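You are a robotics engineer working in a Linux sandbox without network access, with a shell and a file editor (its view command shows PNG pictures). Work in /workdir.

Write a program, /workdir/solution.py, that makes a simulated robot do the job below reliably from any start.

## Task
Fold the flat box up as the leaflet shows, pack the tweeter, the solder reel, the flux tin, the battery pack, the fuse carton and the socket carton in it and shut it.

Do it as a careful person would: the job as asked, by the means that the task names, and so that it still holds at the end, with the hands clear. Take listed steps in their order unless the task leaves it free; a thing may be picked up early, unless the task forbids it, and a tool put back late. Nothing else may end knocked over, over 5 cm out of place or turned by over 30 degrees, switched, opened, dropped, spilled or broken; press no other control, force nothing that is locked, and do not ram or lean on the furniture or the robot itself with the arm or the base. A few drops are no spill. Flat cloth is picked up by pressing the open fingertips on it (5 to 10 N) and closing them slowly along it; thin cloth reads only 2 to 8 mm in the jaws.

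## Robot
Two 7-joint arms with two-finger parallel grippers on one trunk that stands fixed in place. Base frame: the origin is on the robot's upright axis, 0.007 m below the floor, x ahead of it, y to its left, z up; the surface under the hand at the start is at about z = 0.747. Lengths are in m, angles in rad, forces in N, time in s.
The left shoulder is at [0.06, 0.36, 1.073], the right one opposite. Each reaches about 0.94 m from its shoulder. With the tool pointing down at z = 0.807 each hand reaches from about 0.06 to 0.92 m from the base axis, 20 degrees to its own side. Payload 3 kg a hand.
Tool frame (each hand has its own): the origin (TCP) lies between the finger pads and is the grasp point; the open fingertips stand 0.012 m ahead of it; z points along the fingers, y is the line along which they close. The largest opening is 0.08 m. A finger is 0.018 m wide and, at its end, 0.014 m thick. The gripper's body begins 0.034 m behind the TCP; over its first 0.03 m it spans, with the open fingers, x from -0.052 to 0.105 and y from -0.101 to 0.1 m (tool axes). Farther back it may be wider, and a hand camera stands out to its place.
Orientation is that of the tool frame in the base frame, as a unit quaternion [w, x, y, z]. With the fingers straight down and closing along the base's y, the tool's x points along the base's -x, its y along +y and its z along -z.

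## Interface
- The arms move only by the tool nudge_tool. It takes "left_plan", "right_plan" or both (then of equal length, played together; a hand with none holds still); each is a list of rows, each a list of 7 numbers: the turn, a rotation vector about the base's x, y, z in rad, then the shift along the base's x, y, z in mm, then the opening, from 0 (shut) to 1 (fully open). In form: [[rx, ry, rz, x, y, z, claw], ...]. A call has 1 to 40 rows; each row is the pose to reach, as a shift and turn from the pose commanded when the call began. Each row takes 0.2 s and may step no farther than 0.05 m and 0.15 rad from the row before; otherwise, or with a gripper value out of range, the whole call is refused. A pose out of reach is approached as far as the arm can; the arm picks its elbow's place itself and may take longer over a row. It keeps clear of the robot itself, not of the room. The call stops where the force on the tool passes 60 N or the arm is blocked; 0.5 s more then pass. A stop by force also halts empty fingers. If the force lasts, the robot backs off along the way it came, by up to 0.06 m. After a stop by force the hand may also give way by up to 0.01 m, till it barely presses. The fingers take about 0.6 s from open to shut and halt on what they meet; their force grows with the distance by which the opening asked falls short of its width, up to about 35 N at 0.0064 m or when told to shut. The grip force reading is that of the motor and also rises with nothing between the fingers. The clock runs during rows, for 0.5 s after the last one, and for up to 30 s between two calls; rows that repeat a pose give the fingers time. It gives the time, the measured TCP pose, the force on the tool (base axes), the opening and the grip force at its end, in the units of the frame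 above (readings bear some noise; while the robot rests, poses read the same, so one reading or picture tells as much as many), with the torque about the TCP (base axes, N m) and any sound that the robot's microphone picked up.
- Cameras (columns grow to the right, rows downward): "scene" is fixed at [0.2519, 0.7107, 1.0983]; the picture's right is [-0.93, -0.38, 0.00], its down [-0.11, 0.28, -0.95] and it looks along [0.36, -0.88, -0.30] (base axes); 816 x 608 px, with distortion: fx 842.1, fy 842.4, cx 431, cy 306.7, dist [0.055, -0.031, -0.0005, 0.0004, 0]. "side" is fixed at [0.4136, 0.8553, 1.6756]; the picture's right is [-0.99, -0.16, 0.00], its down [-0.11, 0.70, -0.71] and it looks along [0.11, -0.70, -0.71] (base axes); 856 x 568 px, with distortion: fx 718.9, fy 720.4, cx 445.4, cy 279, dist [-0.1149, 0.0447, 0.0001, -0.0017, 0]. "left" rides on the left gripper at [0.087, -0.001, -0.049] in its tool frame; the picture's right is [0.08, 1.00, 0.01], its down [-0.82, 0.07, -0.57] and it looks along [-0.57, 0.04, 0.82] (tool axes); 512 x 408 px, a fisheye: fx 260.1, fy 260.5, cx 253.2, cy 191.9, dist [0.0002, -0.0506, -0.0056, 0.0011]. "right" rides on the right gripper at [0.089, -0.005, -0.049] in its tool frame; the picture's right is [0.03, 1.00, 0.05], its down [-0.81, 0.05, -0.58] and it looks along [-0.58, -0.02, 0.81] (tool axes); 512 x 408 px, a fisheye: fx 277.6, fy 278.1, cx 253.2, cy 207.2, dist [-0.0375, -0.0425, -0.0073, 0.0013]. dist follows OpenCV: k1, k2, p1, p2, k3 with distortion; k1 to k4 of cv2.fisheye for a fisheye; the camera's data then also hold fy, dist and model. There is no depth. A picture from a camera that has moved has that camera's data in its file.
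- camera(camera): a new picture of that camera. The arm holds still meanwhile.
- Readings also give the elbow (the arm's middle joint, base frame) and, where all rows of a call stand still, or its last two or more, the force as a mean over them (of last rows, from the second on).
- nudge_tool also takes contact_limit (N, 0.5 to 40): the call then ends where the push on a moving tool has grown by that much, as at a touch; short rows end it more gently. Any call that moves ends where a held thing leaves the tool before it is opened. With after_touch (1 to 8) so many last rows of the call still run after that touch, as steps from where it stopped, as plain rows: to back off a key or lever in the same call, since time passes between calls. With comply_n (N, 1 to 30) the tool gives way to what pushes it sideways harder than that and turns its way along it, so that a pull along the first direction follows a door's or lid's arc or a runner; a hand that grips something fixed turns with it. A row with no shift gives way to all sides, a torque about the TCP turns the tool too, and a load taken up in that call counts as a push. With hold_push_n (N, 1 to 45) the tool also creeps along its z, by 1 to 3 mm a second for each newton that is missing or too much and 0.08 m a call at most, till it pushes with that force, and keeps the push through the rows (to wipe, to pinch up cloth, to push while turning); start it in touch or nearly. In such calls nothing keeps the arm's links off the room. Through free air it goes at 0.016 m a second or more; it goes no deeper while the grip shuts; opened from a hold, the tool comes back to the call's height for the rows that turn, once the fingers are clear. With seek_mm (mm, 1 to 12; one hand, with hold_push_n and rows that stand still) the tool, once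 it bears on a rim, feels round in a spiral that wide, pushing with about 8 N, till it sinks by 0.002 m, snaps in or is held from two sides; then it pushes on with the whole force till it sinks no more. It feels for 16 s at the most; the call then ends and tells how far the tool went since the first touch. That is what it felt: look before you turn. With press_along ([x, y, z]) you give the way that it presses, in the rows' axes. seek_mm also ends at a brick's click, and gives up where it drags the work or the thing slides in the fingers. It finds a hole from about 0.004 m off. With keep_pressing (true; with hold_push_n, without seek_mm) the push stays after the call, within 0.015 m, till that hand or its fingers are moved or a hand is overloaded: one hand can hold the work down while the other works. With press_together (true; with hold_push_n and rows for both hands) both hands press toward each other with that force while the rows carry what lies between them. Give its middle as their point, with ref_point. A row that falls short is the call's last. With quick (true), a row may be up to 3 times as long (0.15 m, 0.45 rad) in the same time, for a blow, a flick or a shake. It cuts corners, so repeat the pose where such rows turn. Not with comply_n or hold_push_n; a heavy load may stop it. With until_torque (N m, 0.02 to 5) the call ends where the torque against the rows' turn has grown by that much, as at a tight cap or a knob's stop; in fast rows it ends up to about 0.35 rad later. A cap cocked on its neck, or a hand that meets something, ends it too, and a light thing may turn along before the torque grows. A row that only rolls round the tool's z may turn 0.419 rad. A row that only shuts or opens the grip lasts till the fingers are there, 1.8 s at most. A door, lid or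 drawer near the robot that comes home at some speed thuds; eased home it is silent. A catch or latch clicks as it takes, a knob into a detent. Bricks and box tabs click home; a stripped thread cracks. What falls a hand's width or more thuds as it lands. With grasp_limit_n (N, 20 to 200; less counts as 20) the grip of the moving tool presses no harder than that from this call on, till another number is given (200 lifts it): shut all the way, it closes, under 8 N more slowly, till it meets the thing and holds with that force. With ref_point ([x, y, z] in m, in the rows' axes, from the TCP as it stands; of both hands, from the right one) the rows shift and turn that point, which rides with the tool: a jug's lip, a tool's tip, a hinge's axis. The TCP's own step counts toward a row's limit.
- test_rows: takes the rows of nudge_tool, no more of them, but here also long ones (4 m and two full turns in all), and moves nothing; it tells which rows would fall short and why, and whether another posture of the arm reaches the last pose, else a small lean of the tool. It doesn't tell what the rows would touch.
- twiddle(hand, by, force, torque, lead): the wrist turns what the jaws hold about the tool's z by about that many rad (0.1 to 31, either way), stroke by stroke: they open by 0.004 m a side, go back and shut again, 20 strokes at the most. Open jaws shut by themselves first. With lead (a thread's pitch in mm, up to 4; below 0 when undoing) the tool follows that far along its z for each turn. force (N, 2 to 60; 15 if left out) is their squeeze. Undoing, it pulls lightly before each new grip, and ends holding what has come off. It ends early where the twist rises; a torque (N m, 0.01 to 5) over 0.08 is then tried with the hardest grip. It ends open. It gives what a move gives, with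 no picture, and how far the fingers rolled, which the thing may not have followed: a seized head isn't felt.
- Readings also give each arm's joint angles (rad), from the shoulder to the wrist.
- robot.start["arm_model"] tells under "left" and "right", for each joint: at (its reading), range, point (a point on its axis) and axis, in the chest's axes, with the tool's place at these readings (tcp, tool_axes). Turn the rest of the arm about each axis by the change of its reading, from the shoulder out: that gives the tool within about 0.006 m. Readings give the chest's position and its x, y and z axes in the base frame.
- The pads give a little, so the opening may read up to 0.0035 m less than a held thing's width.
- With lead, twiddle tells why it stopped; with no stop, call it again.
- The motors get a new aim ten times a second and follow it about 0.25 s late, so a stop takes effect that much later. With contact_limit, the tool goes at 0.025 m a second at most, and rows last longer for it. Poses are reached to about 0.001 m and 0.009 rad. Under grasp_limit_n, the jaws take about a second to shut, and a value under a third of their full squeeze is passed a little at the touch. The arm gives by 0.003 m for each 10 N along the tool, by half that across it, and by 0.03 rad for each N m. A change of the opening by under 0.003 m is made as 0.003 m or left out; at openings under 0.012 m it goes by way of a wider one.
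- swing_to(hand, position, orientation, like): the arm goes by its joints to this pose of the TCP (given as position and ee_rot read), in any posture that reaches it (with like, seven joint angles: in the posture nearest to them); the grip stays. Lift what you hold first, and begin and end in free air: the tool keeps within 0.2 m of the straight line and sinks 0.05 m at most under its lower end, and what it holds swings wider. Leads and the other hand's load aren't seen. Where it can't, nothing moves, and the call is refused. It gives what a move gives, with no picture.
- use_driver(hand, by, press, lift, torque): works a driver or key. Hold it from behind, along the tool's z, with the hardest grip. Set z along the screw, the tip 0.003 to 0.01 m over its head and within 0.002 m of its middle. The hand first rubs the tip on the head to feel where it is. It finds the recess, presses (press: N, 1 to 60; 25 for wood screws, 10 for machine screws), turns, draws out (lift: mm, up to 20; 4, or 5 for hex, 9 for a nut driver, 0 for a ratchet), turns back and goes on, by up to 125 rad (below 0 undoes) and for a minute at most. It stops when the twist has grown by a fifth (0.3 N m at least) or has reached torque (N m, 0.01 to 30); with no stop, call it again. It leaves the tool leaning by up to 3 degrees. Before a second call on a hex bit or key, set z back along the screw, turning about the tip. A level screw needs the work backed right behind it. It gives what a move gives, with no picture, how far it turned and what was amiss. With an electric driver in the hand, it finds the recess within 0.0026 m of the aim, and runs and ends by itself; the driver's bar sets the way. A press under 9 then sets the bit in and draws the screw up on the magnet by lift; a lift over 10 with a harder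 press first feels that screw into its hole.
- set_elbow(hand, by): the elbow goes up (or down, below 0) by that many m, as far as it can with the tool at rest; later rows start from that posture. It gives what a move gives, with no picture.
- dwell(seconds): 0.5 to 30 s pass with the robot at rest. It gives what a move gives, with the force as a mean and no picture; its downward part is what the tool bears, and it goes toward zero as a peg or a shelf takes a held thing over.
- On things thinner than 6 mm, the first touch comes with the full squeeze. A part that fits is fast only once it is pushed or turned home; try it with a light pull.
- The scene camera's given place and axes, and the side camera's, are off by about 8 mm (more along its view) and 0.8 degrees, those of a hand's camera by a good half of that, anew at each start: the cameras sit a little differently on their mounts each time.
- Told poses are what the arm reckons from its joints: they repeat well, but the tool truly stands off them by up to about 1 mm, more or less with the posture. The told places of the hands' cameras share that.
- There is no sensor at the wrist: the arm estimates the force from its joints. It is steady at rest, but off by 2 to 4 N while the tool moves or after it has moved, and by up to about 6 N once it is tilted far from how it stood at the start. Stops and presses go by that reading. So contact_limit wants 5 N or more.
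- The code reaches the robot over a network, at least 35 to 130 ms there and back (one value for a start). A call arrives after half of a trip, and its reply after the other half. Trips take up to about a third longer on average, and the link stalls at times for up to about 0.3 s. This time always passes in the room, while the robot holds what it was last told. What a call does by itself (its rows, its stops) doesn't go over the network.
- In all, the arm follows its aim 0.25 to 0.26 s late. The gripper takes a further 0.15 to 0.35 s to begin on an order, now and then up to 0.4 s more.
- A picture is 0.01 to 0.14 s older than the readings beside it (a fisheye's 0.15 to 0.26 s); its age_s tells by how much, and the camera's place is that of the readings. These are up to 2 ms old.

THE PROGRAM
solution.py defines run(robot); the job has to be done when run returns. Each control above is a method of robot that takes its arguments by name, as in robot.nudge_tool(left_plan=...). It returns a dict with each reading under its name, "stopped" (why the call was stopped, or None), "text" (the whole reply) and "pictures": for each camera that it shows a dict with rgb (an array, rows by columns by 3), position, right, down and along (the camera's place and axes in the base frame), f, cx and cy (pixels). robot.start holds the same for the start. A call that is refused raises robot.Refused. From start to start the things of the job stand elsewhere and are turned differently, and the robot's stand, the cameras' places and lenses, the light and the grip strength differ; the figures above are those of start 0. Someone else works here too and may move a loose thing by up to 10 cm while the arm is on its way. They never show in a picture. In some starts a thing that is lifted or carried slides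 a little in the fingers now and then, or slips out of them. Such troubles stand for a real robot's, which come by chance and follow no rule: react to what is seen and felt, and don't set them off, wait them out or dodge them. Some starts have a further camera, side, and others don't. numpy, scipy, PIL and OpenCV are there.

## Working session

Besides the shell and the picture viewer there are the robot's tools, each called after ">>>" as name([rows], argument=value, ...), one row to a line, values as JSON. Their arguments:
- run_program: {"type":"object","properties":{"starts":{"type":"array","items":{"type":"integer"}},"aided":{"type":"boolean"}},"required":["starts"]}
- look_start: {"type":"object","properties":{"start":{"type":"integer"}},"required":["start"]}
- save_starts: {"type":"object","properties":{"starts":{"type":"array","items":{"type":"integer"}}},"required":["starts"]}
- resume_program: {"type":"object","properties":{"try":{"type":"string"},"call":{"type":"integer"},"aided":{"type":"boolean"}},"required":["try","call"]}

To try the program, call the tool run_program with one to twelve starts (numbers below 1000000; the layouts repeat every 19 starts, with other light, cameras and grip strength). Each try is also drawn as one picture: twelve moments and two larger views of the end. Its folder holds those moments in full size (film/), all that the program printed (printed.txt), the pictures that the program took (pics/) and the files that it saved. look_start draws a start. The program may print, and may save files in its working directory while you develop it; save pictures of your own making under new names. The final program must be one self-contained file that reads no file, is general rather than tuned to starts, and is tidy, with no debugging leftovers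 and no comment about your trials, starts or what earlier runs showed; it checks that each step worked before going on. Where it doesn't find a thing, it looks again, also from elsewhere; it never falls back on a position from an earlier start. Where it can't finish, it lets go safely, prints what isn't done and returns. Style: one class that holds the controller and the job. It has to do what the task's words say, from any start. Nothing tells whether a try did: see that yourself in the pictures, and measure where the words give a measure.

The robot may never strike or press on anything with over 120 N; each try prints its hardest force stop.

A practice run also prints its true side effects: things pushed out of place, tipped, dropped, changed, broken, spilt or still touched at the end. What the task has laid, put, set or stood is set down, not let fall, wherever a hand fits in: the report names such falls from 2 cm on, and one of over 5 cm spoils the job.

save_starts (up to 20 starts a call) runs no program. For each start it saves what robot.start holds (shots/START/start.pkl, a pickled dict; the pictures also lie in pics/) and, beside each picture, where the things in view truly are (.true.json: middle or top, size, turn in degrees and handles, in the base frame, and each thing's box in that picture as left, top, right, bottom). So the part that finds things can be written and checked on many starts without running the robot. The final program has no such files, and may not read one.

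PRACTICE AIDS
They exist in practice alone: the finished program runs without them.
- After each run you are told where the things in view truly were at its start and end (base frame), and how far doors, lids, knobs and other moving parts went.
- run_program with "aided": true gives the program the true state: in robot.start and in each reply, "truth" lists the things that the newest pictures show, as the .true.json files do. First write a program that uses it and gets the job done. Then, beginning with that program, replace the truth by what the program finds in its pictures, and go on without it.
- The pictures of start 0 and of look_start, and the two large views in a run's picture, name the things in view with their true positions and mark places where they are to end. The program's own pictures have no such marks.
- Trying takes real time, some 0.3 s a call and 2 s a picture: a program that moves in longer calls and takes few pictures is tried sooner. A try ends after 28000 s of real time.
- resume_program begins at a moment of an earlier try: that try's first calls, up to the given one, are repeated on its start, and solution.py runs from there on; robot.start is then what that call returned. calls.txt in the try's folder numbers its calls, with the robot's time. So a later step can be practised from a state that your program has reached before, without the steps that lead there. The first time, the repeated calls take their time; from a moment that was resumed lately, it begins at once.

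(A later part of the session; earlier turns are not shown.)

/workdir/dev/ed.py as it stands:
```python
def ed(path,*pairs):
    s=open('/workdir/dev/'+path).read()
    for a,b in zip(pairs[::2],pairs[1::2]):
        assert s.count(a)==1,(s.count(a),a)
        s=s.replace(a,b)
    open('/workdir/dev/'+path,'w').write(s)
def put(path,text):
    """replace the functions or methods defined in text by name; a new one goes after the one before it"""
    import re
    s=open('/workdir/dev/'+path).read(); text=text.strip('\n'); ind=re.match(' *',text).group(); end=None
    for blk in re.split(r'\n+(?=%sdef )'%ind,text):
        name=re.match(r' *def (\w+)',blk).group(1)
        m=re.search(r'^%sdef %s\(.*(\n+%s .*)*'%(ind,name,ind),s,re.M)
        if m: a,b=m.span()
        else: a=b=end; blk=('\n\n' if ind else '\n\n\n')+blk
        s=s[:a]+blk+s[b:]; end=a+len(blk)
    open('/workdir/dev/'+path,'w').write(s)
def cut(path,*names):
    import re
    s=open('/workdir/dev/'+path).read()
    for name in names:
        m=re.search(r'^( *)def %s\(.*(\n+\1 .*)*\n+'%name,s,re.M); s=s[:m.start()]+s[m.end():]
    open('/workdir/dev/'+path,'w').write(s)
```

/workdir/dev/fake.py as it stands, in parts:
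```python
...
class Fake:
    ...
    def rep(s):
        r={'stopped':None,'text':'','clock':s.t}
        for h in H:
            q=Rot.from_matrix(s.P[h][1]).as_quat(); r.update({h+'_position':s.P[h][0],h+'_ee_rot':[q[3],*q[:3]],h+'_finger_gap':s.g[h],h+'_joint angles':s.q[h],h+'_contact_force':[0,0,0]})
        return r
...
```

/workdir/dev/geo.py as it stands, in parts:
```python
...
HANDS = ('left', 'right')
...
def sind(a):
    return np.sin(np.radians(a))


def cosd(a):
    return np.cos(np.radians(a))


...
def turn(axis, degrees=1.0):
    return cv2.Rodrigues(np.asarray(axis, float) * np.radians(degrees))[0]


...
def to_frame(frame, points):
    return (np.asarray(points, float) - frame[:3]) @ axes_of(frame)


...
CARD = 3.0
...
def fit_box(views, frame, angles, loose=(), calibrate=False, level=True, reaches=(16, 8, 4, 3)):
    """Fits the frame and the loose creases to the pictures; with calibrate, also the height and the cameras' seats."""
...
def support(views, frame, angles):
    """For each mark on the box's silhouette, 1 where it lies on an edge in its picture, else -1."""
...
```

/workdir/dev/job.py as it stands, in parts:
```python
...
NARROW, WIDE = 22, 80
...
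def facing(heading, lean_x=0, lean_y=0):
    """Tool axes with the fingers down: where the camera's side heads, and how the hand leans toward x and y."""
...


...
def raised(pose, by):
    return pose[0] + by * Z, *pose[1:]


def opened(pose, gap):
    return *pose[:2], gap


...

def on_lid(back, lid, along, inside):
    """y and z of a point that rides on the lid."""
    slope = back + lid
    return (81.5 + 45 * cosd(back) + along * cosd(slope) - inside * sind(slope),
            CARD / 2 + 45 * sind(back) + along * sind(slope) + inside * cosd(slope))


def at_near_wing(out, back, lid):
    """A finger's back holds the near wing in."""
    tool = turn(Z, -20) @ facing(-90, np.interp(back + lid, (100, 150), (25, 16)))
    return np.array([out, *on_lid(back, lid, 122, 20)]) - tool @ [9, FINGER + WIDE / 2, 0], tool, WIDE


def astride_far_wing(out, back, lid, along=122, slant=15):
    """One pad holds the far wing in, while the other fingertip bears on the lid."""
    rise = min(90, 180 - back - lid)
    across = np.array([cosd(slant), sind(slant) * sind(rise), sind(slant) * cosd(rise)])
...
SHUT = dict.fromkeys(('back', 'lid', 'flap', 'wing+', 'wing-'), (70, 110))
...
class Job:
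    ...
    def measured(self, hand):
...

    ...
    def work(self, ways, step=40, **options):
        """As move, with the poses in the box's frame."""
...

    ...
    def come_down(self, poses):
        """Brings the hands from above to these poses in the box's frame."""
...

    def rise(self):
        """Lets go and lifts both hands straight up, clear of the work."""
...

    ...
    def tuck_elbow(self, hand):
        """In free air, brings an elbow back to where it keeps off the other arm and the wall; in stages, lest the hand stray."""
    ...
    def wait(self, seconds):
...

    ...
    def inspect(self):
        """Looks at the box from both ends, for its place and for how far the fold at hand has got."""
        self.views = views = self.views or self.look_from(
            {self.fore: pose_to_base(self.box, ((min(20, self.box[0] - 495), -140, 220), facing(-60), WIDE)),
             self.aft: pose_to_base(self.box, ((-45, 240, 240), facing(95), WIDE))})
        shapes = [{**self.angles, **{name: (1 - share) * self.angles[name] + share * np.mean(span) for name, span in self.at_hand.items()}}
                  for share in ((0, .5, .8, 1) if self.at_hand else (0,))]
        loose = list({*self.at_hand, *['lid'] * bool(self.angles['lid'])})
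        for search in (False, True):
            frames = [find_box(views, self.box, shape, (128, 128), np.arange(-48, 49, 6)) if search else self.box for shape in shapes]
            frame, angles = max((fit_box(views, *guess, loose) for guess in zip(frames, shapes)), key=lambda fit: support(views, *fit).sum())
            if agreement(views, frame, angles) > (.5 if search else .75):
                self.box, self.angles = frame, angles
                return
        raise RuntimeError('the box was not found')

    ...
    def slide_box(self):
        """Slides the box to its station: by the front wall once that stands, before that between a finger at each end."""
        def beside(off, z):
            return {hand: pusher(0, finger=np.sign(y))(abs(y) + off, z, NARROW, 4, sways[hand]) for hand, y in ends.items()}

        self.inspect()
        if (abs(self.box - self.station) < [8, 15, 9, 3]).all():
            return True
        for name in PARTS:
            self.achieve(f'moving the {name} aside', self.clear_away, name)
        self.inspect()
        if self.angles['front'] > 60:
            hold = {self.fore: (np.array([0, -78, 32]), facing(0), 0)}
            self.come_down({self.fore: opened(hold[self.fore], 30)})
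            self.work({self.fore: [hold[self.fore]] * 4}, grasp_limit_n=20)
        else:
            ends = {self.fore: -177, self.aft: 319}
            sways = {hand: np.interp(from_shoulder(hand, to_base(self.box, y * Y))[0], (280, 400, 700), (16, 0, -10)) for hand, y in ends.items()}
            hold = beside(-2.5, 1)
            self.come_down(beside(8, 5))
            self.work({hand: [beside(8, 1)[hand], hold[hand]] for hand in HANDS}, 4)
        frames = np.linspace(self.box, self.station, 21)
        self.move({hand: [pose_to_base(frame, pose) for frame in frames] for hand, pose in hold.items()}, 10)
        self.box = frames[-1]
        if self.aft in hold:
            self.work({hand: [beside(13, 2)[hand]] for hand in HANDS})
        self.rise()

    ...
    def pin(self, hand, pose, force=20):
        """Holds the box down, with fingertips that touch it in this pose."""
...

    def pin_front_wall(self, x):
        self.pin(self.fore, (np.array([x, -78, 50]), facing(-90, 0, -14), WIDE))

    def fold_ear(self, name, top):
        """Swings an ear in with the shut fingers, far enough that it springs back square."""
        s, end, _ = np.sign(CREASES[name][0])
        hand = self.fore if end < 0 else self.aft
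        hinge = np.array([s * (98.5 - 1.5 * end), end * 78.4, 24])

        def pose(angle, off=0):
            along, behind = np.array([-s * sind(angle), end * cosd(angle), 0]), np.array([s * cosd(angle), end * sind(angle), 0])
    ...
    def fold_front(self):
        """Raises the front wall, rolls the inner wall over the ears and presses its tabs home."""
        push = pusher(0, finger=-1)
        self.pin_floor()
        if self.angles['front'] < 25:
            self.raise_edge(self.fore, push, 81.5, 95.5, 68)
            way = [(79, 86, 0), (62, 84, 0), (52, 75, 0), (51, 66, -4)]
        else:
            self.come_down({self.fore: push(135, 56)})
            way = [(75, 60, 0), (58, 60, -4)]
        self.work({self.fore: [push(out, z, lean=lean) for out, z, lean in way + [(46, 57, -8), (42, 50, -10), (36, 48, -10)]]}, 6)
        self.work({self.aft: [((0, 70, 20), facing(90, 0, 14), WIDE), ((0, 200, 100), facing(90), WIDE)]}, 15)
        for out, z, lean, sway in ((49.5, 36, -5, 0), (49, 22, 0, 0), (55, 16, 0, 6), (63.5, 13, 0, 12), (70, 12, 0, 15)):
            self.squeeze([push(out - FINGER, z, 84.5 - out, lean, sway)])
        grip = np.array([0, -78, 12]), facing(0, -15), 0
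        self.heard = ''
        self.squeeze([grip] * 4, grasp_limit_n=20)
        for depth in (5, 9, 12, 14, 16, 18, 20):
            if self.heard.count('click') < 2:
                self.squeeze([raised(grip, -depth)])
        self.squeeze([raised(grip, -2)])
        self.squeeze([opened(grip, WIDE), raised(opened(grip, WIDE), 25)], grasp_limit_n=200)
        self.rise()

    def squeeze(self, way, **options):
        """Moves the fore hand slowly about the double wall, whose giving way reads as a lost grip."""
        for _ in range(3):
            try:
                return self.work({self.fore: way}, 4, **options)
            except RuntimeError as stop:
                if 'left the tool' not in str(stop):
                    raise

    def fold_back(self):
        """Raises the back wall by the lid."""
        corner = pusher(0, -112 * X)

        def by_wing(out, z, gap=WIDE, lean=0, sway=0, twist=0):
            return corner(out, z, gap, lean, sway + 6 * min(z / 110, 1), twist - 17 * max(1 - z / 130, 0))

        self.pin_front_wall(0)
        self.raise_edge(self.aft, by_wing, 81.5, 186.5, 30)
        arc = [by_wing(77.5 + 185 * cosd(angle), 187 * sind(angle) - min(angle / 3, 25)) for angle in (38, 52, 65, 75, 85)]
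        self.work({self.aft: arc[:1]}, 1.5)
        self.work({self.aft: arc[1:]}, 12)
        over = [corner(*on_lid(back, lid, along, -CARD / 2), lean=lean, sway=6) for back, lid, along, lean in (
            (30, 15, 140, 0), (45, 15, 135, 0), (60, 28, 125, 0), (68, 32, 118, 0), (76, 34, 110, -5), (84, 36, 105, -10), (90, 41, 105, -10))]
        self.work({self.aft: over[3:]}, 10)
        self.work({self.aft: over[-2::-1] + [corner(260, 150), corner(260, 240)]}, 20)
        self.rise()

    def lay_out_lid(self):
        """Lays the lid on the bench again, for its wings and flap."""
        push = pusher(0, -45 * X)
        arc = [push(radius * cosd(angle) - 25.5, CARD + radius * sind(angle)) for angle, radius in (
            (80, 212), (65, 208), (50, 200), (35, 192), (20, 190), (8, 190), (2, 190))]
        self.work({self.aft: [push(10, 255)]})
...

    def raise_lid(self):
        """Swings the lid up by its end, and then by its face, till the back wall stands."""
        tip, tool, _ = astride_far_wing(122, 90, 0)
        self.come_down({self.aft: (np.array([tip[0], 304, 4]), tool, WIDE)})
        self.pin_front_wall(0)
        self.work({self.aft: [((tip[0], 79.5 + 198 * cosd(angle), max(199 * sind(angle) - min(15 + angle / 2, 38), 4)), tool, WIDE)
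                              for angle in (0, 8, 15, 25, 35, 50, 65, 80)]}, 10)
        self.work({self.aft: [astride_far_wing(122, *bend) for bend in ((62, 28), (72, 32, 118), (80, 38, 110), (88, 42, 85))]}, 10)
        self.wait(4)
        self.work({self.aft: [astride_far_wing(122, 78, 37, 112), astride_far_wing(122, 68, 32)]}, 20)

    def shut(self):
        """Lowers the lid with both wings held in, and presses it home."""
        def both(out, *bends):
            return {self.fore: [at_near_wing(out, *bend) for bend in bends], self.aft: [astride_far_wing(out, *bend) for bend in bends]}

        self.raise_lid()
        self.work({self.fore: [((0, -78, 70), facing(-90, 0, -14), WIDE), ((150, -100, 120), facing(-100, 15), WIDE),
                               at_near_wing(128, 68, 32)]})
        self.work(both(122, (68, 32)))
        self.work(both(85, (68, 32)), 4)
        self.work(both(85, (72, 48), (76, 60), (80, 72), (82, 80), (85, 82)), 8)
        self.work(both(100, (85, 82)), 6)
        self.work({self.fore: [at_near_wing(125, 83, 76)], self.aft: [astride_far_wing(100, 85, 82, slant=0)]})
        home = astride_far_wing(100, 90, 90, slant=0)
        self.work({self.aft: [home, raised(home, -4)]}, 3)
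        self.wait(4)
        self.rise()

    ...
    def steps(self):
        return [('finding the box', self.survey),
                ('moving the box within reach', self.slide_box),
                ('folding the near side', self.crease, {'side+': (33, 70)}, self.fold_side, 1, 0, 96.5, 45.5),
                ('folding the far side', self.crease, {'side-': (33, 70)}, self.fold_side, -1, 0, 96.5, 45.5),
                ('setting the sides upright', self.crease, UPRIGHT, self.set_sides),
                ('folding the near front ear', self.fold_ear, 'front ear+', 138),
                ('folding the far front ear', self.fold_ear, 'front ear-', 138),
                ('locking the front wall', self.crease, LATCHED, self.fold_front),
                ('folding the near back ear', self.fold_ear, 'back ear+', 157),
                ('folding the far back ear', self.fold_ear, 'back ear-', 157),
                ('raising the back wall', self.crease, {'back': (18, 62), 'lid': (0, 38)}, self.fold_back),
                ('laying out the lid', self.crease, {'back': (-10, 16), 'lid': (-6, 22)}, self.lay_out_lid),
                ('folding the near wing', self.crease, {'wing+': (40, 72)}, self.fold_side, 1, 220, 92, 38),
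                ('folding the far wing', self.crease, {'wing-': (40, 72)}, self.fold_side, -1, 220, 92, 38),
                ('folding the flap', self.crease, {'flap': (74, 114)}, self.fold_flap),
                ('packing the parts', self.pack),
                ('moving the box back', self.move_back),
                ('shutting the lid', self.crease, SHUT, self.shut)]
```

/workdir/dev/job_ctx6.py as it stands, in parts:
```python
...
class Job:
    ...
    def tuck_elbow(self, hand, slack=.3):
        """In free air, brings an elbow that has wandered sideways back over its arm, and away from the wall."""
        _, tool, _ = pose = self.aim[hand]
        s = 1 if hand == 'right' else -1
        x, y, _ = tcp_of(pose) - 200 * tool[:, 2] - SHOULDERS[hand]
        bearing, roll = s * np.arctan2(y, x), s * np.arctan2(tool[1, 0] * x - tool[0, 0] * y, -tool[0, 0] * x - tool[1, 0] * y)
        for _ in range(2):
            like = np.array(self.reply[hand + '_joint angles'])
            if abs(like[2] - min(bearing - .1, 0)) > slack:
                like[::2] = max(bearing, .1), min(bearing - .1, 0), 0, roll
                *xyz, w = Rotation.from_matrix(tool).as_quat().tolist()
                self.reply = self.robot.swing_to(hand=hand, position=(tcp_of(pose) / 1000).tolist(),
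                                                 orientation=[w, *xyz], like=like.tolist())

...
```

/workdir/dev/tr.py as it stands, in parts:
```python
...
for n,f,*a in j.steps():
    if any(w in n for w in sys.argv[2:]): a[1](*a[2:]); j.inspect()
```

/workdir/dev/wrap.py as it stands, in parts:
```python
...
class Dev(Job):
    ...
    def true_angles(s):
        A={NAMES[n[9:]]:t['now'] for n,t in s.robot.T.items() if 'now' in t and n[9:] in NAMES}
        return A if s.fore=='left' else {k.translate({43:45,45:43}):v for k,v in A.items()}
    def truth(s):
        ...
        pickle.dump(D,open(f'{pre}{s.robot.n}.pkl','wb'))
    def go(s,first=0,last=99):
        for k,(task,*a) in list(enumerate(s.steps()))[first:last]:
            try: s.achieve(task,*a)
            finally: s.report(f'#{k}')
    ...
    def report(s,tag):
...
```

```bash
cd /workdir/dev; cp job.py job_ctx8a.py; python - <<'E'
from ed import *
cut('job.py','raise_lid')
put('job.py','''
    def pin_front_wall(self, x):
        self.pin(self.fore, (np.array([x, -78, 50]), facing(-90, 0, -14), WIDE))

    def grip_front_wall(self):
        self.come_down({self.fore: opened(on_front_wall(), 30)})
        self.work({self.fore: [on_front_wall()] * 4}, grasp_limit_n=25)
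        if not 5 < self.measured(self.fore)[2] < 14:
            raise RuntimeError('the front wall was missed')
''')
put('job.py','''
    def fold_back(self):
        """Raises the back wall. The box is tilted for a moment, for the fingers to get under the flat lid's end."""
        self.grip_front_wall()
        self.come_down({self.aft: behind_lid(330, 52, 25)})
        self.work({self.fore: [on_front_wall(tilt) for tilt in range(0, 15, 2)]})
        self.work({self.aft: [behind_lid(293, 52, 25)]}, 10)
        self.work({self.fore: [on_front_wall(tilt) for tilt in range(14, -1, -2)]})
        self.stand_lid(192.5, (19, 0), .5)

    def stand_lid(self, length, start, seconds):
        """Swings the lid up by its end, from these bends of back wall and lid, and pushes the back wall upright."""
        arc = []
        for back, lid in np.linspace(start, (62, max(start[1], 26)), 11):
            lean = np.interp(back + lid, (5, 19, 75), (8, 25, 45))
            y, z = on_lid(back, lid, length, -CARD / 2)
            arc.append(behind_lid(y - 3 - 26 * sind(lean), max(z - 26 * cosd(lean), 4), lean))
        self.work({self.fore: [raised(on_front_wall(), -4)]})
        self.work({self.aft: arc + [behind_lid(98, 62, 36), behind_lid(73, 57, 36)]}, 12)
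        self.wait(seconds)
        self.work({self.aft: [behind_lid(105, 62, 36), behind_lid(190, 110, 40), behind_lid(275, 130, 20)]}, 20)
        self.rise()
''')
put('job.py','''
def on_lid(back, lid, along, inside):
    """y and z of a point that rides on the lid."""
    slope = back + lid
    return (81.5 + 45 * cosd(back) + along * cosd(slope) - inside * sind(slope),
            CARD / 2 + 45 * sind(back) + along * sind(slope) + inside * cosd(slope))

def on_front_wall(tilt=0):
    """A grip on the front wall that tilts the box over its front edge."""
    return -83 * Y + turn(X, tilt) @ [0, 5, 22], turn(X, tilt) @ facing(0), 0

def behind_lid(y, z, lean):
    """The fingertips push at this place, while the hand leans away."""
    tool = facing(90, 0, lean)
    return np.array([0, y, z]) + 9 * tool[:, 0], tool, WIDE
''')
ed('job.py',"""            hold = {self.fore: (np.array([0, -78, 32]), facing(0), 0)}
            self.come_down({self.fore: opened(hold[self.fore], 30)})
            self.work({self.fore: [hold[self.fore]] * 4}, grasp_limit_n=20)
""","""            hold = {self.fore: on_front_wall()}
            self.grip_front_wall()
""",
"""        self.raise_lid()
        self.work({self.fore: [((0, -78, 70), facing(-90, 0, -14), WIDE), ((150, -100, 120), facing(-100, 15), WIDE),
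                               at_near_wing(128, 68, 32)]})
""","""        self.grip_front_wall()
        self.come_down({self.aft: behind_lid(295, 4, 8)})
        self.stand_lid(154.6, (0, self.angles['lid'] - 5), 4)
        self.work({self.fore: [((150, -100, 120), facing(-100, 15), WIDE)], self.aft: [astride_far_wing(122, 30, 10)]})
        for hand in HANDS:
            self.tuck_elbow(hand)
        self.work({self.aft: [astride_far_wing(122, *bend) for bend in ((45, 12), (58, 18), (68, 32))]}, 15)
        self.work({self.fore: [at_near_wing(128, 68, 32)]})
""",
"{'back': (18, 62), 'lid': (0, 38)}","{'back': (25, 70), 'lid': (-10, 45)}",
"""            frame, angles = max((fit_box(views, *guess, loose) for guess in zip(frames, shapes)), key=lambda fit: support(views, *fit).sum())
""","""            for _ in range(2):
                frame, angles = max((fit_box(views, *guess, loose) for guess in zip(frames, shapes)), key=lambda fit: support(views, *fit).sum())
                frames = [frame] * len(shapes)
""",
"""            way = [(79, 86, 0), (62, 84, 0), (52, 75, 0), (51, 66, -4)]
        else:
            self.come_down({self.fore: push(135, 56)})
            way = [(75, 60, 0), (58, 60, -4)]
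        self.work({self.fore: [push(out, z, lean=lean) for out, z, lean in way + [(46, 57, -8), (42, 50, -10), (36, 48, -10)]]}, 6)
""","""            way = [push(out, z, lean=lean) for out, z, lean in (
                (79, 86, 0), (62, 84, 0), (52, 75, 0), (51, 66, -4), (46, 57, -8), (42, 50, -10), (36, 48, -10))]
        else:
            self.come_down({self.fore: push(41, 51, lean=-18)})
            way = [push(20, 64, lean=-18), push(8, 66, 66, -18), push(36, 55, 36, -18), push(36, 48, 36, -10)]
        self.work({self.fore: way}, 6)
""",
"""((49.5, 36, -5, 0), (49, 22, 0, 0), (55, 16, 0, 6), (63.5, 13, 0, 12), (70, 12, 0, 15)):""",
"""((49.5, 36, -5, 0), (49, 20, 0, 0), (54, 11, 0, 6), (60, 8, 0, 10), (66, 10, 0, 13)):""",
"""np.array([0, -78, 12]), facing(0, -15), 0""","""np.array([0, -78, 13]), facing(0, -15), 0""",
"self.squeeze([grip] * 4, grasp_limit_n=20)","self.squeeze([grip] * 6)",
"for depth in (5, 9, 12, 14, 16, 18, 20):","for depth in (6, 10, 13, 15, 17, 19, 21):",
"raised(opened(grip, WIDE), 25)], grasp_limit_n=200)","raised(opened(grip, WIDE), 25)])",
"def squeeze(self, way, **options):","def squeeze(self, way):","{self.fore: way}, 4, **options)","{self.fore: way}, 4)",
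)
ed('fake.py',"h+'_finger_gap':s.g[h]","h+'_finger_gap':max(s.g[h],.009)")
E
python fake.py "[(509,30,185),(469,30,175),(561,30,180),(429,30,176),(509,-80,0)]" "back wall" lid | tail -8
```

```text
left 95 [-11.   1. -20.] [19, 23, 7, 125, -5, 33, 30] [-20, 33, 46, 123, -38, 40, 52]
left 120 [-32.   8. -44.] [-81, 15, 107, 162, -70, 21, -13] [-9, -10, 47, 169, -15, 6, -51]
swings 8 6.817835508790626
he back wall
 out the lid
ting the lid elb=[-411, -403, -421, -391, -339]@stand_lid:684
```

```bash
cd /workdir/dev; sed -i "s/if any(w in n for w in sys.argv\[2:\]): a\[1\](\*a\[2:\]); j.inspect()/if any(w in n for w in sys.argv[2:]): j.station=j.box; (f(*a) if 'ear' in n.split() else a[1](*a[2:])); j.inspect()/" tr.py; python tr.py "(560,30,185)" shutting; python - <<'E'
from tv import *
import os
print([(os.path.basename(d)) for d in glob.glob('../runs/*/views.pkl')][:0])
E
```

```text
hover:213 [30, 22, -2, 126, 2, 32, 31] [10, 11, 5, 116, -1, 53, -84] 210 174 41 0 -327
tuck_elbow:243 [3, 24, 23, 126, -17, 33, 44] [10, 11, 5, 116, -1, 53, -84] 999 999 999 0 0
tuck_elbow:243 [-20, 32, 47, 124, -38, 39, 57] [10, 11, 5, 116, -1, 53, -84] 999 999 999 0 0
grip_front_wall:602 [-13, 41, 38, 122, -46, 33, 63] [10, 11, 5, 116, -1, 53, -84] 237 212 52 0 -327
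hover:213 [-13, 41, 38, 122, -46, 33, 63] [2, 19, 6, 131, 12, 30, -98] 235 211 43 0 -345
stand_lid:681 [-13, 41, 37, 121, -47, 33, 63] [2, 33, 7, 128, 13, 20, -100] 259 196 46 0 -343
stand_lid:682 [-13, 41, 37, 121, -47, 33, 63] [-10, 37, 35, 123, 42, 22, -116] 67 114 46 0 -393
stand_lid:682 [-13, 41, 37, 121, -47, 33, 63] [-8, 38, 35, 122, 42, 21, -115] 55 99 52 0 -350
stand_lid:684 [-13, 41, 37, 121, -47, 33, 63] [-17, 17, 25, 130, 22, 35, -107] 70 114 44 0 -398
rise:225 [-22, 30, 49, 125, -36, 40, 56] [-17, 17, 25, 130, 22, 35, -107] 247 231 44 0 -376
shut:752 [-53, 5, 84, 156, -52, 18, -16] [5, 32, 13, 109, -10, 41, -86] 244 188 18 0 -374
tuck_elbow:243 [-30, 0, 63, 157, -41, 14, -23] [5, 32, 13, 109, -10, 41, -86] 999 999 999 0 0
tuck_elbow:243 [-5, 0, 38, 157, -41, 14, -23] [5, 32, 13, 109, -10, 41, -86] 999 999 999 0 0
tuck_elbow:243 [19, 0, 13, 157, -41, 14, -23] [5, 32, 13, 109, -10, 41, -86] 999 999 999 0 0
shut:755 [19, 0, 13, 157, -41, 14, -23] [15, 34, 16, 95, -10, 55, -75] 159 128 17 0 -319
shut:756 [29, 10, 19, 142, -65, 17, 3] [15, 34, 16, 95, -10, 55, -75] 107 96 20 0 -275
shut:757 [29, 10, 18, 141, -65, 17, 2] [15, 34, 16, 95, -10, 55, -75] 101 94 33 0 -275
shut:758 [26, 13, 17, 138, -64, 17, -3] [15, 28, 17, 104, -9, 52, -74] 32 43 33 0 -281
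shut:759 [24, 22, 6, 141, -80, 7, 4] [25, 52, 16, 77, -6, 65, -59] 29 45 29 0 -278
shut:760 [26, 21, 6, 143, -82, 7, 8] [25, 55, 15, 72, -6, 68, -60] 39 83 31 0 -215
shut:761 [26, 16, 9, 147, -78, 8, 6] [27, 44, 12, 91, -11, 46, -52] 57 51 27 0 -218
shut:763 [26, 16, 9, 147, -78, 8, 6] [28, 48, 11, 89, -12, 44, -51] 55 32 27 0 -218
rise:225 [20, 5, 17, 154, -50, 10, -19] [27, 42, 12, 90, -11, 50, -51] 55 32 20 0 -221
look_from:42 [8, 1, 14, 134, 0, 46, -33] [4, 12, 11, 116, -3, 53, -83] 41 29 20 0 -333
[]
```

```bash
cd /workdir/dev; python - <<'E'
from ed import *
ed('job.py',"(5, 19, 75), (8, 25, 45))","(5, 19, 55, 88), (8, 15, 15, 42))",
"behind_lid(330, 52, 25)","behind_lid(330, 52, 15)","behind_lid(293, 52, 25)","behind_lid(297, 52, 15)",
"behind_lid(190, 110, 40), behind_lid(275, 130, 20)]","behind_lid(190, 100, 20), behind_lid(285, 140, 0), behind_lid(285, 220, 0)]",
"""        self.work({self.fore: [((150, -100, 120), facing(-100, 15), WIDE)], self.aft: [astride_far_wing(122, 30, 10)]})
        for hand in HANDS:
            self.tuck_elbow(hand)
""","""        self.work({self.fore: [((0, -100, 110), facing(-90), WIDE)], self.aft: [astride_far_wing(122, 30, 10)]})
        for hand in HANDS:
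            self.tuck_elbow(hand)
        self.work({self.fore: [((150, -100, 120), facing(-100, 15), WIDE)]})
""")
E
python fake.py "[(509,30,185),(469,30,175),(561,30,180),(429,30,176),(509,-80,0)]" "back wall" lid | tail -6; python tr.py "(560,30,185)" shutting | cut -d']' -f1,3 | tail -14
cat > ../solution.py <<'E'
import sys; sys.path.insert(0,'/workdir/dev')
from wrap import *
def run(robot):
    j=Dev(robot,'063_start18/640')
    j.shut(); j.at_hand=SHUT; j.inspect(); j.report('x'); j.robot.camera(camera='scene')
E
```

```text
left 95 [-11.   1. -20.] [19, 23, 7, 125, -5, 33, 30] [-20, 33, 46, 123, -38, 40, 52]
swings 7 6.817835508790626
he back wall elb=[-354, -390, -360, -407, -348]@stand_lid:684
 out the lid
ting the lid link=[26, 33, 27, 34, 37]@look_from:42 jm=[17, 12, 16, 5, 10]@shut:755
tuck_elbow:243 [-21, 26, 46, 127, -31, 38, -38] 999 999 999 0 0
shut:755 [-19, 0, 51, 157, -41, 14, -23] 252 152 17 0 -298
shut:756 [-19, 0, 51, 157, -41, 14, -23] 159 124 17 0 -296
shut:757 [-4, 15, 52, 141, -74, 25, 8] 107 96 20 0 -255
shut:758 [-4, 15, 52, 140, -74, 25, 7] 101 96 34 0 -255
shut:759 [-5, 19, 49, 136, -75, 25, 3] 32 44 34 0 -262
shut:760 [-9, 28, 39, 141, -90, 20, 6] 29 46 31 0 -258
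shut:761 [-8, 27, 40, 142, -91, 20, 9] 39 76 32 0 -197
shut:762 [-8, 22, 43, 146, -87, 19, 9] 57 52 28 0 -198
shut:764 [-8, 22, 43, 146, -87, 19, 9] 55 33 28 0 -198
rise:225 [-17, 9, 53, 152, -62, 15, -11] 55 33 22 0 -202
look_from:42 [-40, 1, 63, 134, -1, 46, -32] 41 27 21 0 -321
tuck_elbow:243 [-14, 1, 36, 134, -1, 46, -32] 999 999 999 0 0
tuck_elbow:243 [13, 1, 9, 134, 0, 46, -33] 999 999 999 0 0
```

>>> resume_program(try="063_start18", call=640, aided=true)

```text
start 18: the program crashed; ended at 1199 s after 22 calls; force stops 2, the hardest at 66 N; side effects: spares lid is still touched; spares right dust is still touched; spares left dust is still touched; spares flap is still touched; picture: runs/064_start18/film.png
truly, at the start (base frame, m): flat box middle [0.567, 0.058, 0.739], turned 137.0 degrees; tweeter middle [0.49, 0.313, 0.748], turned 67.0 degrees; flat box inside top [0.566, 0.057, 0.74], turned 137.0 degrees; solder reel middle [0.658, -0.327, 0.747], turned -33.0 degrees; flux tin middle [0.739, -0.335, 0.746], turned -22.0 degrees; battery pack middle [0.755, 0.306, 0.745], turned -126.0 degrees; fuse carton middle [0.659, 0.33, 0.746], turned 45.0 degrees; socket carton middle [0.495, -0.378, 0.748], turned 42.0 degrees; flat box left lid wing middle [0.507, -0.167, 0.739], turned to 0.0 degrees (shut 90.0, open 0.0); flat box left back ear middle [0.583, -0.099, 0.739], turned to 0.0 degrees (shut 90.0, open 0.0); flat box right front ear middle [0.552, 0.217, 0.739], turned to -0.0 degrees (shut 90.0, open 0.0); blue jack plug middle [0.565, 0.419, 0.744], turned 172.0 degrees; flat box inner wall middle [0.673, 0.172, 0.739], turned to -0.0 degrees (shut 90.0, open 0.0); flat box lid middle [0.429, -0.091, 0.739],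 turned to -0.0 degrees (shut 90.0, open 0.0); flat box wall top middle [0.656, 0.153, 0.739], turned to -0.0 degrees (shut 90.0, open 0.0); flat box left side middle [0.654, -0.023, 0.739], turned to 0.0 degrees (shut 90.0, open 0.0)
truly, at the end (base frame, m): flat box middle [0.549, 0.038, 0.739], turned -162.0 degrees; tweeter middle [0.515, -0.017, 0.751], turned 126.0 degrees; flat box inside top [0.55, 0.036, 0.74], turned -162.0 degrees; solder reel middle [0.604, 0.015, 0.75], turned -40.0 degrees; flux tin middle [0.56, -0.004, 0.749], turned -4.0 degrees; battery pack middle [0.543, 0.057, 0.748], turned -162.0 degrees; fuse carton middle [0.486, 0.038, 0.749], turned 18.0 degrees; socket carton middle [0.596, 0.075, 0.751], turned 17.0 degrees; flat box left lid wing middle [0.655, 0.048, 0.826], turned to 50.2 degrees (shut 90.0, open 0.0); flat box lid middle [0.561, 0.005, 0.834], turned to 61.3 degrees (shut 90.0, open 0.0); flat box lid flap middle [0.54, 0.067, 0.869], turned to 100.4 degrees (shut 90.0, open 0.0); flat box right front ear middle [0.461, 0.091, 0.76], turned to 89.6 degrees (shut 90.0, open 0.0); flat box right lid wing middle [0.473, -0.01, 0.823], turned to 104.7 degrees (shut 90.0, open 0.0); flat box right side middle [0.459, 0.008, 0.761], turned to 92.0 degrees (shut 90.0, open 0.0); flat box left side middle [0.641, 0.068, 0.761], turned to 91.1 degrees (shut 90.0, open 0.0); flat box left back ear middle [0.641, -0.013, 0.761], turned to 91.7 degrees (shut 90.0, open 0.0)
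truly, parts that move: flat box left lid wing turns from 90 (shut) to 0 (open) degrees: 0 at the start, -2 to 102.6 on the way, 50.2 at the end; flat box left back ear turns from 90 (shut) to 0 (open) degrees: 0 at the start, -18.9 to 158.7 on the way, 91.7 at the end; flat box right front ear turns from 90 (shut) to 0 (open) degrees: -0 at the start, -23 to 137.9 on the way, 89.6 at the end; flat box inner wall turns from 90 (shut) to 0 (open) degrees: -0 at the start, -0 to 110 on the way, 102.9 at the end; flat box lid turns from 90 (shut) to 0 (open) degrees: -0 at the start, -0 to 61.3 on the way, 61.3 at the end; flat box wall top turns from 90 (shut) to 0 (open) degrees: -0 at the start, -0 to 98 on the way, 75.9 at the end; flat box left side turns from 90 (shut) to 0 (open) degrees: 0 at the start, 0 to 144.4 on the way, 91.1 at the end; flat box right side turns from 90 (shut) to 0 (open) degrees: 0 at the start, 0 to 146.1 on the way, 92 at the end
Traceback (most recent call last):
  File "solution.py", line 5, in run
    j.shut(); j.at_hand=SHUT; j.inspect(); j.report('x'); j.robot.camera(camera='scene')
    ~~~~~~^^
  File "/workdir/dev/job.py", line 760, in shut
    self.work(both(85, (72, 48), (76, 60), (80, 72), (82, 80), (85, 82)), 8)
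    ~~~~~~~~~^^^^^^^^^^^^^^^^^^^^^^^^^^^^^^^^^^^^^^^^^^^^^^^^^^^^^^^^^^^^^^^
  File "/workdir/dev/job.py", line 204, in work
    self.move({hand: [pose_to_base(self.box, pose) for pose in way] for hand, way in ways.items()}, step, **options)
    ~~~~~~~~~^^^^^^^^^^^^^^^^^^^^^^^^^^^^^^^^^^^^^^^^^^^^^^^^^^^^^^^^^^^^^^^^^^^^^^^^^^^^^^^^^^^^^^^^^^^^^^^^^^^^^^^
  File "/workdir/dev/job.py", line 200, in move
    raise RuntimeError(self.reply['stopped'] or 'out of reach')
RuntimeError: stopped in row 19 (right hand): the force on the tool passed its limit at 66 N (the readings are from after the stop); the commanded pose is now the measured one
```

```bash
cd /workdir/dev; ./L 064_start18 640 700 | grep -v "hover" | sed 's/stand_lid/sl/'; cat ../runs/064_start18/rep.txt; ls ../runs/064_start18/film | tr '\n' ' '; cat mont.py
```

```text
645 grip_front_wall:602 l[0 -78 22] f[1 1 1] g9 b[1 1 2] y-0
649 sl:681 l[0 -78 22] f[4 -1 10] g9 b[1 1 2] y-0
650 sl:682 l[0 -78 22] f[3 -0 11] g9 r[-0 105 68] f[0 3 -1] b[1 1 2] y-0 li=53 ba=56
651 sl:682 l[0 -78 22] f[2 -0 8] g9 r[-1 83 58] f[2 6 13] b[1 1 2] y-0 li=30 ba=90
652 sl:683 l[-0 -78 22] f[3 -1 10] g9 r[-1 83 56] f[-1 7 10] b[1 1 2] y-0
653 sl:684 l[-0 -78 22] f[3 -0 9] g9 r[0 294 221] f[0 -0 -2] b[1 1 2] y-0 fl=76
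654 rise:225 l[0 -78 109] f[-0 2 -0] g20 r[0 294 220] f[-0 -0 -3] b[1 1 2] y-0 to=76
655 shut:752 l[-0 -100 110] f[0 1 -0] r[-86 213 103] f[2 1 3] b[5 7 2] y4 li=38 fl=116
657 shut:755 l[150 -100 120] f[1 2 -0] b[6 7 2] y4 ba=26
658 shut:756 r[-86 77 162] f[-1 -1 -2] b[6 7 2] y4 li=32 fl=94
659 shut:757 l[177 49 137] f[-1 1 -1] b[6 7 2] y4
660 shut:758 l[171 49 137] f[0 1 -1] r[-86 77 162] f[-2 0 -1] b[6 7 2] y4
661 shut:759 l[135 49 138] f[6 1 -1] r[-50 77 163] f[-8 0 -3] b[21 5 2] y10 w-=62 li=34 ba=67 w+=120
662 shut:760 l[141 -38 79] f[6 1 1] g79 r[-56 -6 115] f[-1 2 5] b[9 -9 2] y14 w-=50 li=61 s-=91 s+=92 fl=100 w+=105
  ! 662 shut ['stopped in row 19 (right hand): the force on the tool passed its limit at 66 N (the readin']
00_0s.png 01_36s.png 02_86s.png 03_126s.png 04_202s.png 05_281s.png 06_436s.png 07_598s.png 08_742s.png 09_868s.png 10_1071s.png 11_1199s.png import sys,glob,cv2,numpy as np
# mont.py out cols scale x0,y0,x1,y1 files...
out,cols,sc,box=sys.argv[1],int(sys.argv[2]),float(sys.argv[3]),sys.argv[4]
ims=[]
for f in sys.argv[5:]:
    im=cv2.imread(f)
    if box!='-': x0,y0,x1,y1=map(int,box.split(',')); im=im[y0:y1,x0:x1]
    im=cv2.resize(im,None,fx=sc,fy=sc,interpolation=cv2.INTER_CUBIC if sc>1 else cv2.INTER_AREA)
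    cv2.putText(im,f.split('/')[-1][:-4],(3,14),0,.5,(0,255,255)); ims.append(im)
h=max(i.shape[0] for i in ims); w=max(i.shape[1] for i in ims)
M=np.zeros((h*((len(ims)+cols-1)//cols),w*cols,3),np.uint8)
for k,im in enumerate(ims): M[k//cols*h:k//cols*h+im.shape[0],k%cols*w:k%cols*w+im.shape[1]]=im
cv2.imwrite(out,M)
```

```bash
cd /workdir/dev; python - <<'E'
from ed import *
ed('wrap.py',"""        return A if s.fore=='left' else""","""        T,age=s.robot.T,s.robot.age; L='flat box lid'
        if age.get(L,0)>age.get('flat box back wall',0):
            b=T['flat box']; _,y,z=to_frame(np.r_[np.array(b['centre'])*1000,b['yaw']],np.array(T[L]['centre'])*1000)
            A['back']=np.degrees(np.arctan2(z,y-80.5)-np.arctan2(76.5*sind(A['lid']),45+76.5*cosd(A['lid'])))
        return A if s.fore=='left' else""")
ed('wrap.py',"    def go(s,","""    def work(s,ways,*a,**k):
        if not getattr(s,'split',0): return super().work(ways,*a,**k)
        for i in range(0,max(map(len,ways.values())),s.split): super().work({h:w[i:i+s.split] or w[-1:] for h,w in ways.items()},*a,**k)
    def go(s,""")
put('job.py','''
    def fold_back(self):
        """Raises the back wall. The box is tilted for a moment, for the fingers to get under the flat lid's end."""
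        self.grip_front_wall()
        self.come_down({self.aft: behind_lid(330, 52, 10)})
        self.work({self.fore: [on_front_wall(tilt) for tilt in range(0, 15, 2)]})
        self.work({self.aft: [behind_lid(299, 52, 10)]}, 10)
        self.work({self.fore: [on_front_wall(tilt) for tilt in range(14, -1, -2)]})
        self.stand_lid(192.5, (19, 0))
        self.work({self.aft: [behind_lid(105, 62, 36), behind_lid(190, 100, 20), behind_lid(295, 130, 0), behind_lid(295, 220, 0)]}, 20)
        self.rise()

    def stand_lid(self, length, start):
        """Swings the lid up by its end, from these bends of back wall and lid, and pushes the back wall upright."""
        arc = []
        for back, lid in np.linspace(start, (60, max(start[1], 28)), 11):
            lean = np.interp(back + lid, (55, 88), (10, 42))
            y, z = on_lid(back, lid, length, -CARD / 2)
            arc.append(behind_lid(y - 3 - 26 * sind(lean), max(z - 26 * cosd(lean), 5), lean))
        self.work({self.fore: [raised(on_front_wall(), -4)]})
        self.work({self.aft: arc + [behind_lid(98, 62, 36), behind_lid(74, 58, 36)]}, 12)
''')
ed('job.py',"""        self.come_down({self.aft: behind_lid(295, 4, 8)})
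        self.stand_lid(154.6, (0, self.angles['lid'] - 5), 4)
        self.work({self.fore: [((0, -100, 110), facing(-90), WIDE)], self.aft: [astride_far_wing(122, 30, 10)]})
        for hand in HANDS:
            self.tuck_elbow(hand)
        self.work({self.fore: [((150, -100, 120), facing(-100, 15), WIDE)]})
        self.work({self.aft: [astride_far_wing(122, *bend) for bend in ((45, 12), (58, 18), (68, 32))]}, 15)
        self.work({self.fore: [at_near_wing(128, 68, 32)]})
""","""        self.come_down({self.aft: behind_lid(295, 5, 10)})
        self.stand_lid(154.6, (0, self.angles['lid'] - 5))
        self.wait(4)
        self.work({self.aft: [behind_lid(100, 70, 36), behind_lid(105, 165, 30), astride_far_wing(122, 60, 30, slant=0),
                              astride_far_wing(122, 68, 32)]}, 15)
        free = opened(on_front_wall(), 30)
        self.work({self.fore: [free] * 4 + [raised(free, 70), ((0, -110, 110), facing(-90), WIDE)]}, 20, grasp_limit_n=200)
        self.tuck_elbow(self.fore)
        self.work({self.fore: [((150, -100, 120), facing(-100, 15), WIDE), at_near_wing(128, 68, 32)]})
""")
E
sed -i 's/    j.shut(); j.at_hand/    j.split=1\n    try: j.shut()\n    except RuntimeError as e: print(e); j.rise()\n    j.at_hand/' ../solution.py
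```

```text
(no output)
```

>>> resume_program(try="063_start18", call=640, aided=true)

```text
start 18: the program crashed; ended at 1214 s after 49 calls; force stops 1, the hardest at 64 N; side effects: none; picture: runs/065_start18/film.png
truly, at the start (base frame, m): flat box middle [0.567, 0.058, 0.739], turned 137.0 degrees; tweeter middle [0.49, 0.313, 0.748], turned 67.0 degrees; flat box inside top [0.566, 0.057, 0.74], turned 137.0 degrees; solder reel middle [0.658, -0.327, 0.747], turned -33.0 degrees; flux tin middle [0.739, -0.335, 0.746], turned -22.0 degrees; battery pack middle [0.755, 0.306, 0.745], turned -126.0 degrees; fuse carton middle [0.659, 0.33, 0.746], turned 45.0 degrees; socket carton middle [0.495, -0.378, 0.748], turned 42.0 degrees; flat box left lid wing middle [0.507, -0.167, 0.739], turned to 0.0 degrees (shut 90.0, open 0.0); flat box left back ear middle [0.583, -0.099, 0.739], turned to 0.0 degrees (shut 90.0, open 0.0); flat box right front ear middle [0.552, 0.217, 0.739], turned to -0.0 degrees (shut 90.0, open 0.0); blue jack plug middle [0.565, 0.419, 0.744], turned 172.0 degrees; flat box inner wall middle [0.673, 0.172, 0.739], turned to -0.0 degrees (shut 90.0, open 0.0); flat box lid middle [0.429, -0.091, 0.739], turned to -0.0 degrees (shut 90.0, open 0.0); flat box wall top middle [0.656, 0.153, 0.739], turned to -0.0 degrees (shut 90.0, open 0.0); flat box left side middle [0.654, -0.023, 0.739], turned to 0.0 degrees (shut 90.0, open 0.0)
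truly, at the end (base frame, m): flat box middle [0.612, 0.048, 0.739], turned 129.0 degrees; tweeter middle [0.562, 0.077, 0.751], turned 40.0 degrees; flat box inside top [0.611, 0.047, 0.74], turned 129.0 degrees; solder reel middle [0.624, -0.006, 0.75], turned -98.0 degrees; flux tin middle [0.58, 0.022, 0.749], turned -76.0 degrees; battery pack middle [0.631, 0.065, 0.748], turned 130.0 degrees; fuse carton middle [0.592, 0.113, 0.749], turned -52.0 degrees; socket carton middle [0.667, 0.02, 0.751], turned -51.0 degrees; flat box left lid wing middle [0.568, -0.116, 0.846], turned to 61.6 degrees (shut 90.0, open 0.0); flat box right lid wing middle [0.441, 0.04, 0.846], turned to 59.8 degrees (shut 90.0, open 0.0); flat box right side middle [0.552, 0.123, 0.761], turned to 91.7 degrees (shut 90.0, open 0.0); flat box lid flap middle [0.48, -0.059, 0.917], turned to 76.5 degrees (shut 90.0, open 0.0); flat box right front ear middle [0.631, 0.15, 0.76], turned to 89.6 degrees (shut 90.0, open 0.0); flat box right back ear middle [0.507, 0.054, 0.76], turned to 90.4 degrees (shut 90.0, open 0.0); flat box wall top middle [0.673, 0.097, 0.784], turned to 76.0 degrees (shut 90.0, open 0.0); flat box lid middle [0.495, -0.046, 0.837], turned to 22.1 degrees (shut 90.0, open 0.0)
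truly, parts that move: flat box left lid wing turns from 90 (shut) to 0 (open) degrees: 0 at the start, 0 to 103.8 on the way, 61.6 at the end; flat box left back ear turns from 90 (shut) to 0 (open) degrees: 0 at the start, 0 to 112.5 on the way, 91.9 at the end; flat box right front ear turns from 90 (shut) to 0 (open) degrees: -0 at the start, -0 to 89.6 on the way, 89.6 at the end; flat box inner wall turns from 90 (shut) to 0 (open) degrees: -0 at the start, -0 to 103.5 on the way, 102.8 at the end; flat box lid turns from 90 (shut) to 0 (open) degrees: -0 at the start, -0 to 60.2 on the way, 22.1 at the end; flat box wall top turns from 90 (shut) to 0 (open) degrees: -0 at the start, -0 to 76.9 on the way, 76 at the end; flat box left side turns from 90 (shut) to 0 (open) degrees: 0 at the start, 0 to 91.7 on the way, 91.7 at the end; flat box lid flap turns from 90 (shut) to 0 (open) degrees: 94.2 at the start, 57.7 to 94.3 on the way, 76.5 at the end
stopped in row 5 (right hand): the force on the tool passed its limit at 64 N (the readings are from after the stop); the commanded pose is now the measured one
Traceback (most recent call last):
  File "solution.py", line 8, in run
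    j.at_hand=SHUT; j.inspect(); j.report('x'); j.robot.camera(camera='scene')
                    ~~~~~~~~~^^
  File "/workdir/dev/wrap.py", line 61, in inspect
    try: return super().inspect(*a,**k)
                ~~~~~~~~~~~~~~~^^^^^^^^
  File "/workdir/dev/job.py", line 346, in inspect
    raise RuntimeError('the box was not found')
RuntimeError: the box was not found
```

```bash
cd /workdir/dev; ./L 065_start18 640 720 | grep -v "hover" | sed 's/stand_lid/sl/; s/l\[-\?0 -78 22\] f\[[^]]*\] g9 //; s/b\[1 1 2\] y-\?0//'
```

```text
645 grip_front_wall:602 
646 grip_front_wall:602 
647 grip_front_wall:602 
648 grip_front_wall:602 
652 sl:683 
653 sl:684 r[0 283 5] f[-1 7 -0] b[1 -0 2] y-0 li=12 ba=-0
654 sl:684 r[-0 278 24] f[-1 6 -2] b[1 -0 2] y-0 li=19 fl=90
655 sl:684 r[0 268 49] f[-1 2 -2] b[1 -0 2] y-0 li=24 fl=82 ba=4
656 sl:684 r[0 256 72] f[-0 2 -2] b[1 -0 2] y-0 li=26 fl=73 ba=10
657 sl:684 r[1 242 93] f[0 1 -1] b[1 -0 2] y-0 fl=66 ba=17
658 sl:684 r[0 225 112] f[0 1 -3] b[1 -0 2] y-0 li=27 fl=58 ba=23
659 sl:684 r[1 205 129] f[-1 2 -3] b[1 -0 2] y-0 li=32 fl=75 ba=27
660 sl:684 r[0 180 143] f[-0 2 -3] b[1 -0 2] y-0 li=37 ba=31
661 sl:684 r[-0 153 155] f[-0 1 -2] b[1 -0 2] y-0 li=42 ba=36
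662 sl:684 r[-0 126 164] f[-0 2 -2] b[1 -0 2] y-0 li=48 ba=41
663 sl:684 r[1 97 170] f[1 1 -3] b[1 -0 2] y-0 li=54 ba=45
664 sl:684 r[0 106 57] f[-1 4 0] b[1 -0 2] y-0 li=49 ba=60
665 sl:684 r[-1 83 57] f[0 6 11] b[1 -0 2] y-0 li=29 ba=90
666 shut:751 b[1 -0 2] y-0
667 shut:752 r[0 107 65] f[-1 -0 -1] b[1 -0 2] y-0 ba=67
668 shut:752 r[1 112 160] f[-1 -0 -3] b[1 -0 2] y-0 ba=61
669 shut:752 l[-1 -78 22] f[5 -1 10] g9 r[-82 114 163] f[0 1 -1] b[1 -0 2] y-0
670 shut:752 l[-1 -78 22] f[5 -1 10] g9 r[-85 77 162] f[-1 -0 -1] b[1 -0 2] y-0 li=32 ba=68
671 shut:755 l[-1 -78 22] f[2 1 1] g30 b[1 -0 2] y-0 to=76
672 shut:755 l[-1 -78 22] f[2 1 1] g30 b[1 -0 2] y-0
673 shut:755 l[-1 -78 22] f[2 0 1] g30 b[1 -0 2] y-0
674 shut:755 l[-1 -78 22] f[2 1 1] g30 b[1 -0 2] y-0
675 shut:755 l[-0 -78 92] f[-0 1 -0] g30 b[1 -0 2] y-0
676 shut:755 l[-0 -110 110] f[2 1 -0] b[1 -0 2] y-0
678 shut:757 l[150 -100 120] f[2 2 -0] b[1 -0 2] y-0
679 shut:757 l[176 49 137] f[1 1 -1] b[1 -0 2] y-0
680 shut:758 l[171 50 137] f[0 2 -2] r[-85 77 162] f[1 0 -2] b[1 -0 2] y-0
681 shut:759 l[137 50 137] f[8 -0 -0] g79 r[-51 78 162] f[-10 0 -2] b[4 -0 2] y1 w-=100 w+=111
682 shut:760 l[138 9 121] f[9 -0 0] g79 r[-51 38 147] f[-11 4 0] b[2 -0 2] y1 w-=104 li=49 ba=69 w+=106
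683 shut:760 l[140 -19 100] f[15 -8 2] g78 r[-52 12 130] f[-7 10 9] b[1 -0 2] y2 be-=112 li=59 s-=89 ba=73 w+=100
684 shut:760 l[139 -32 86] f[4 -1 -1] g79 r[-55 1 122] f[-5 2 0] b[-2 -5 2] y2 w-=99 be-=95 s-=92 s+=92 ba=75 w+=97
685 rise:225 l[138 -33 107] f[3 -2 -4] g79 r[-56 1 124] f[-5 3 3] b[-1 -6 3] y1 t1 be-=92 li=55 ba=79 w+=99
```

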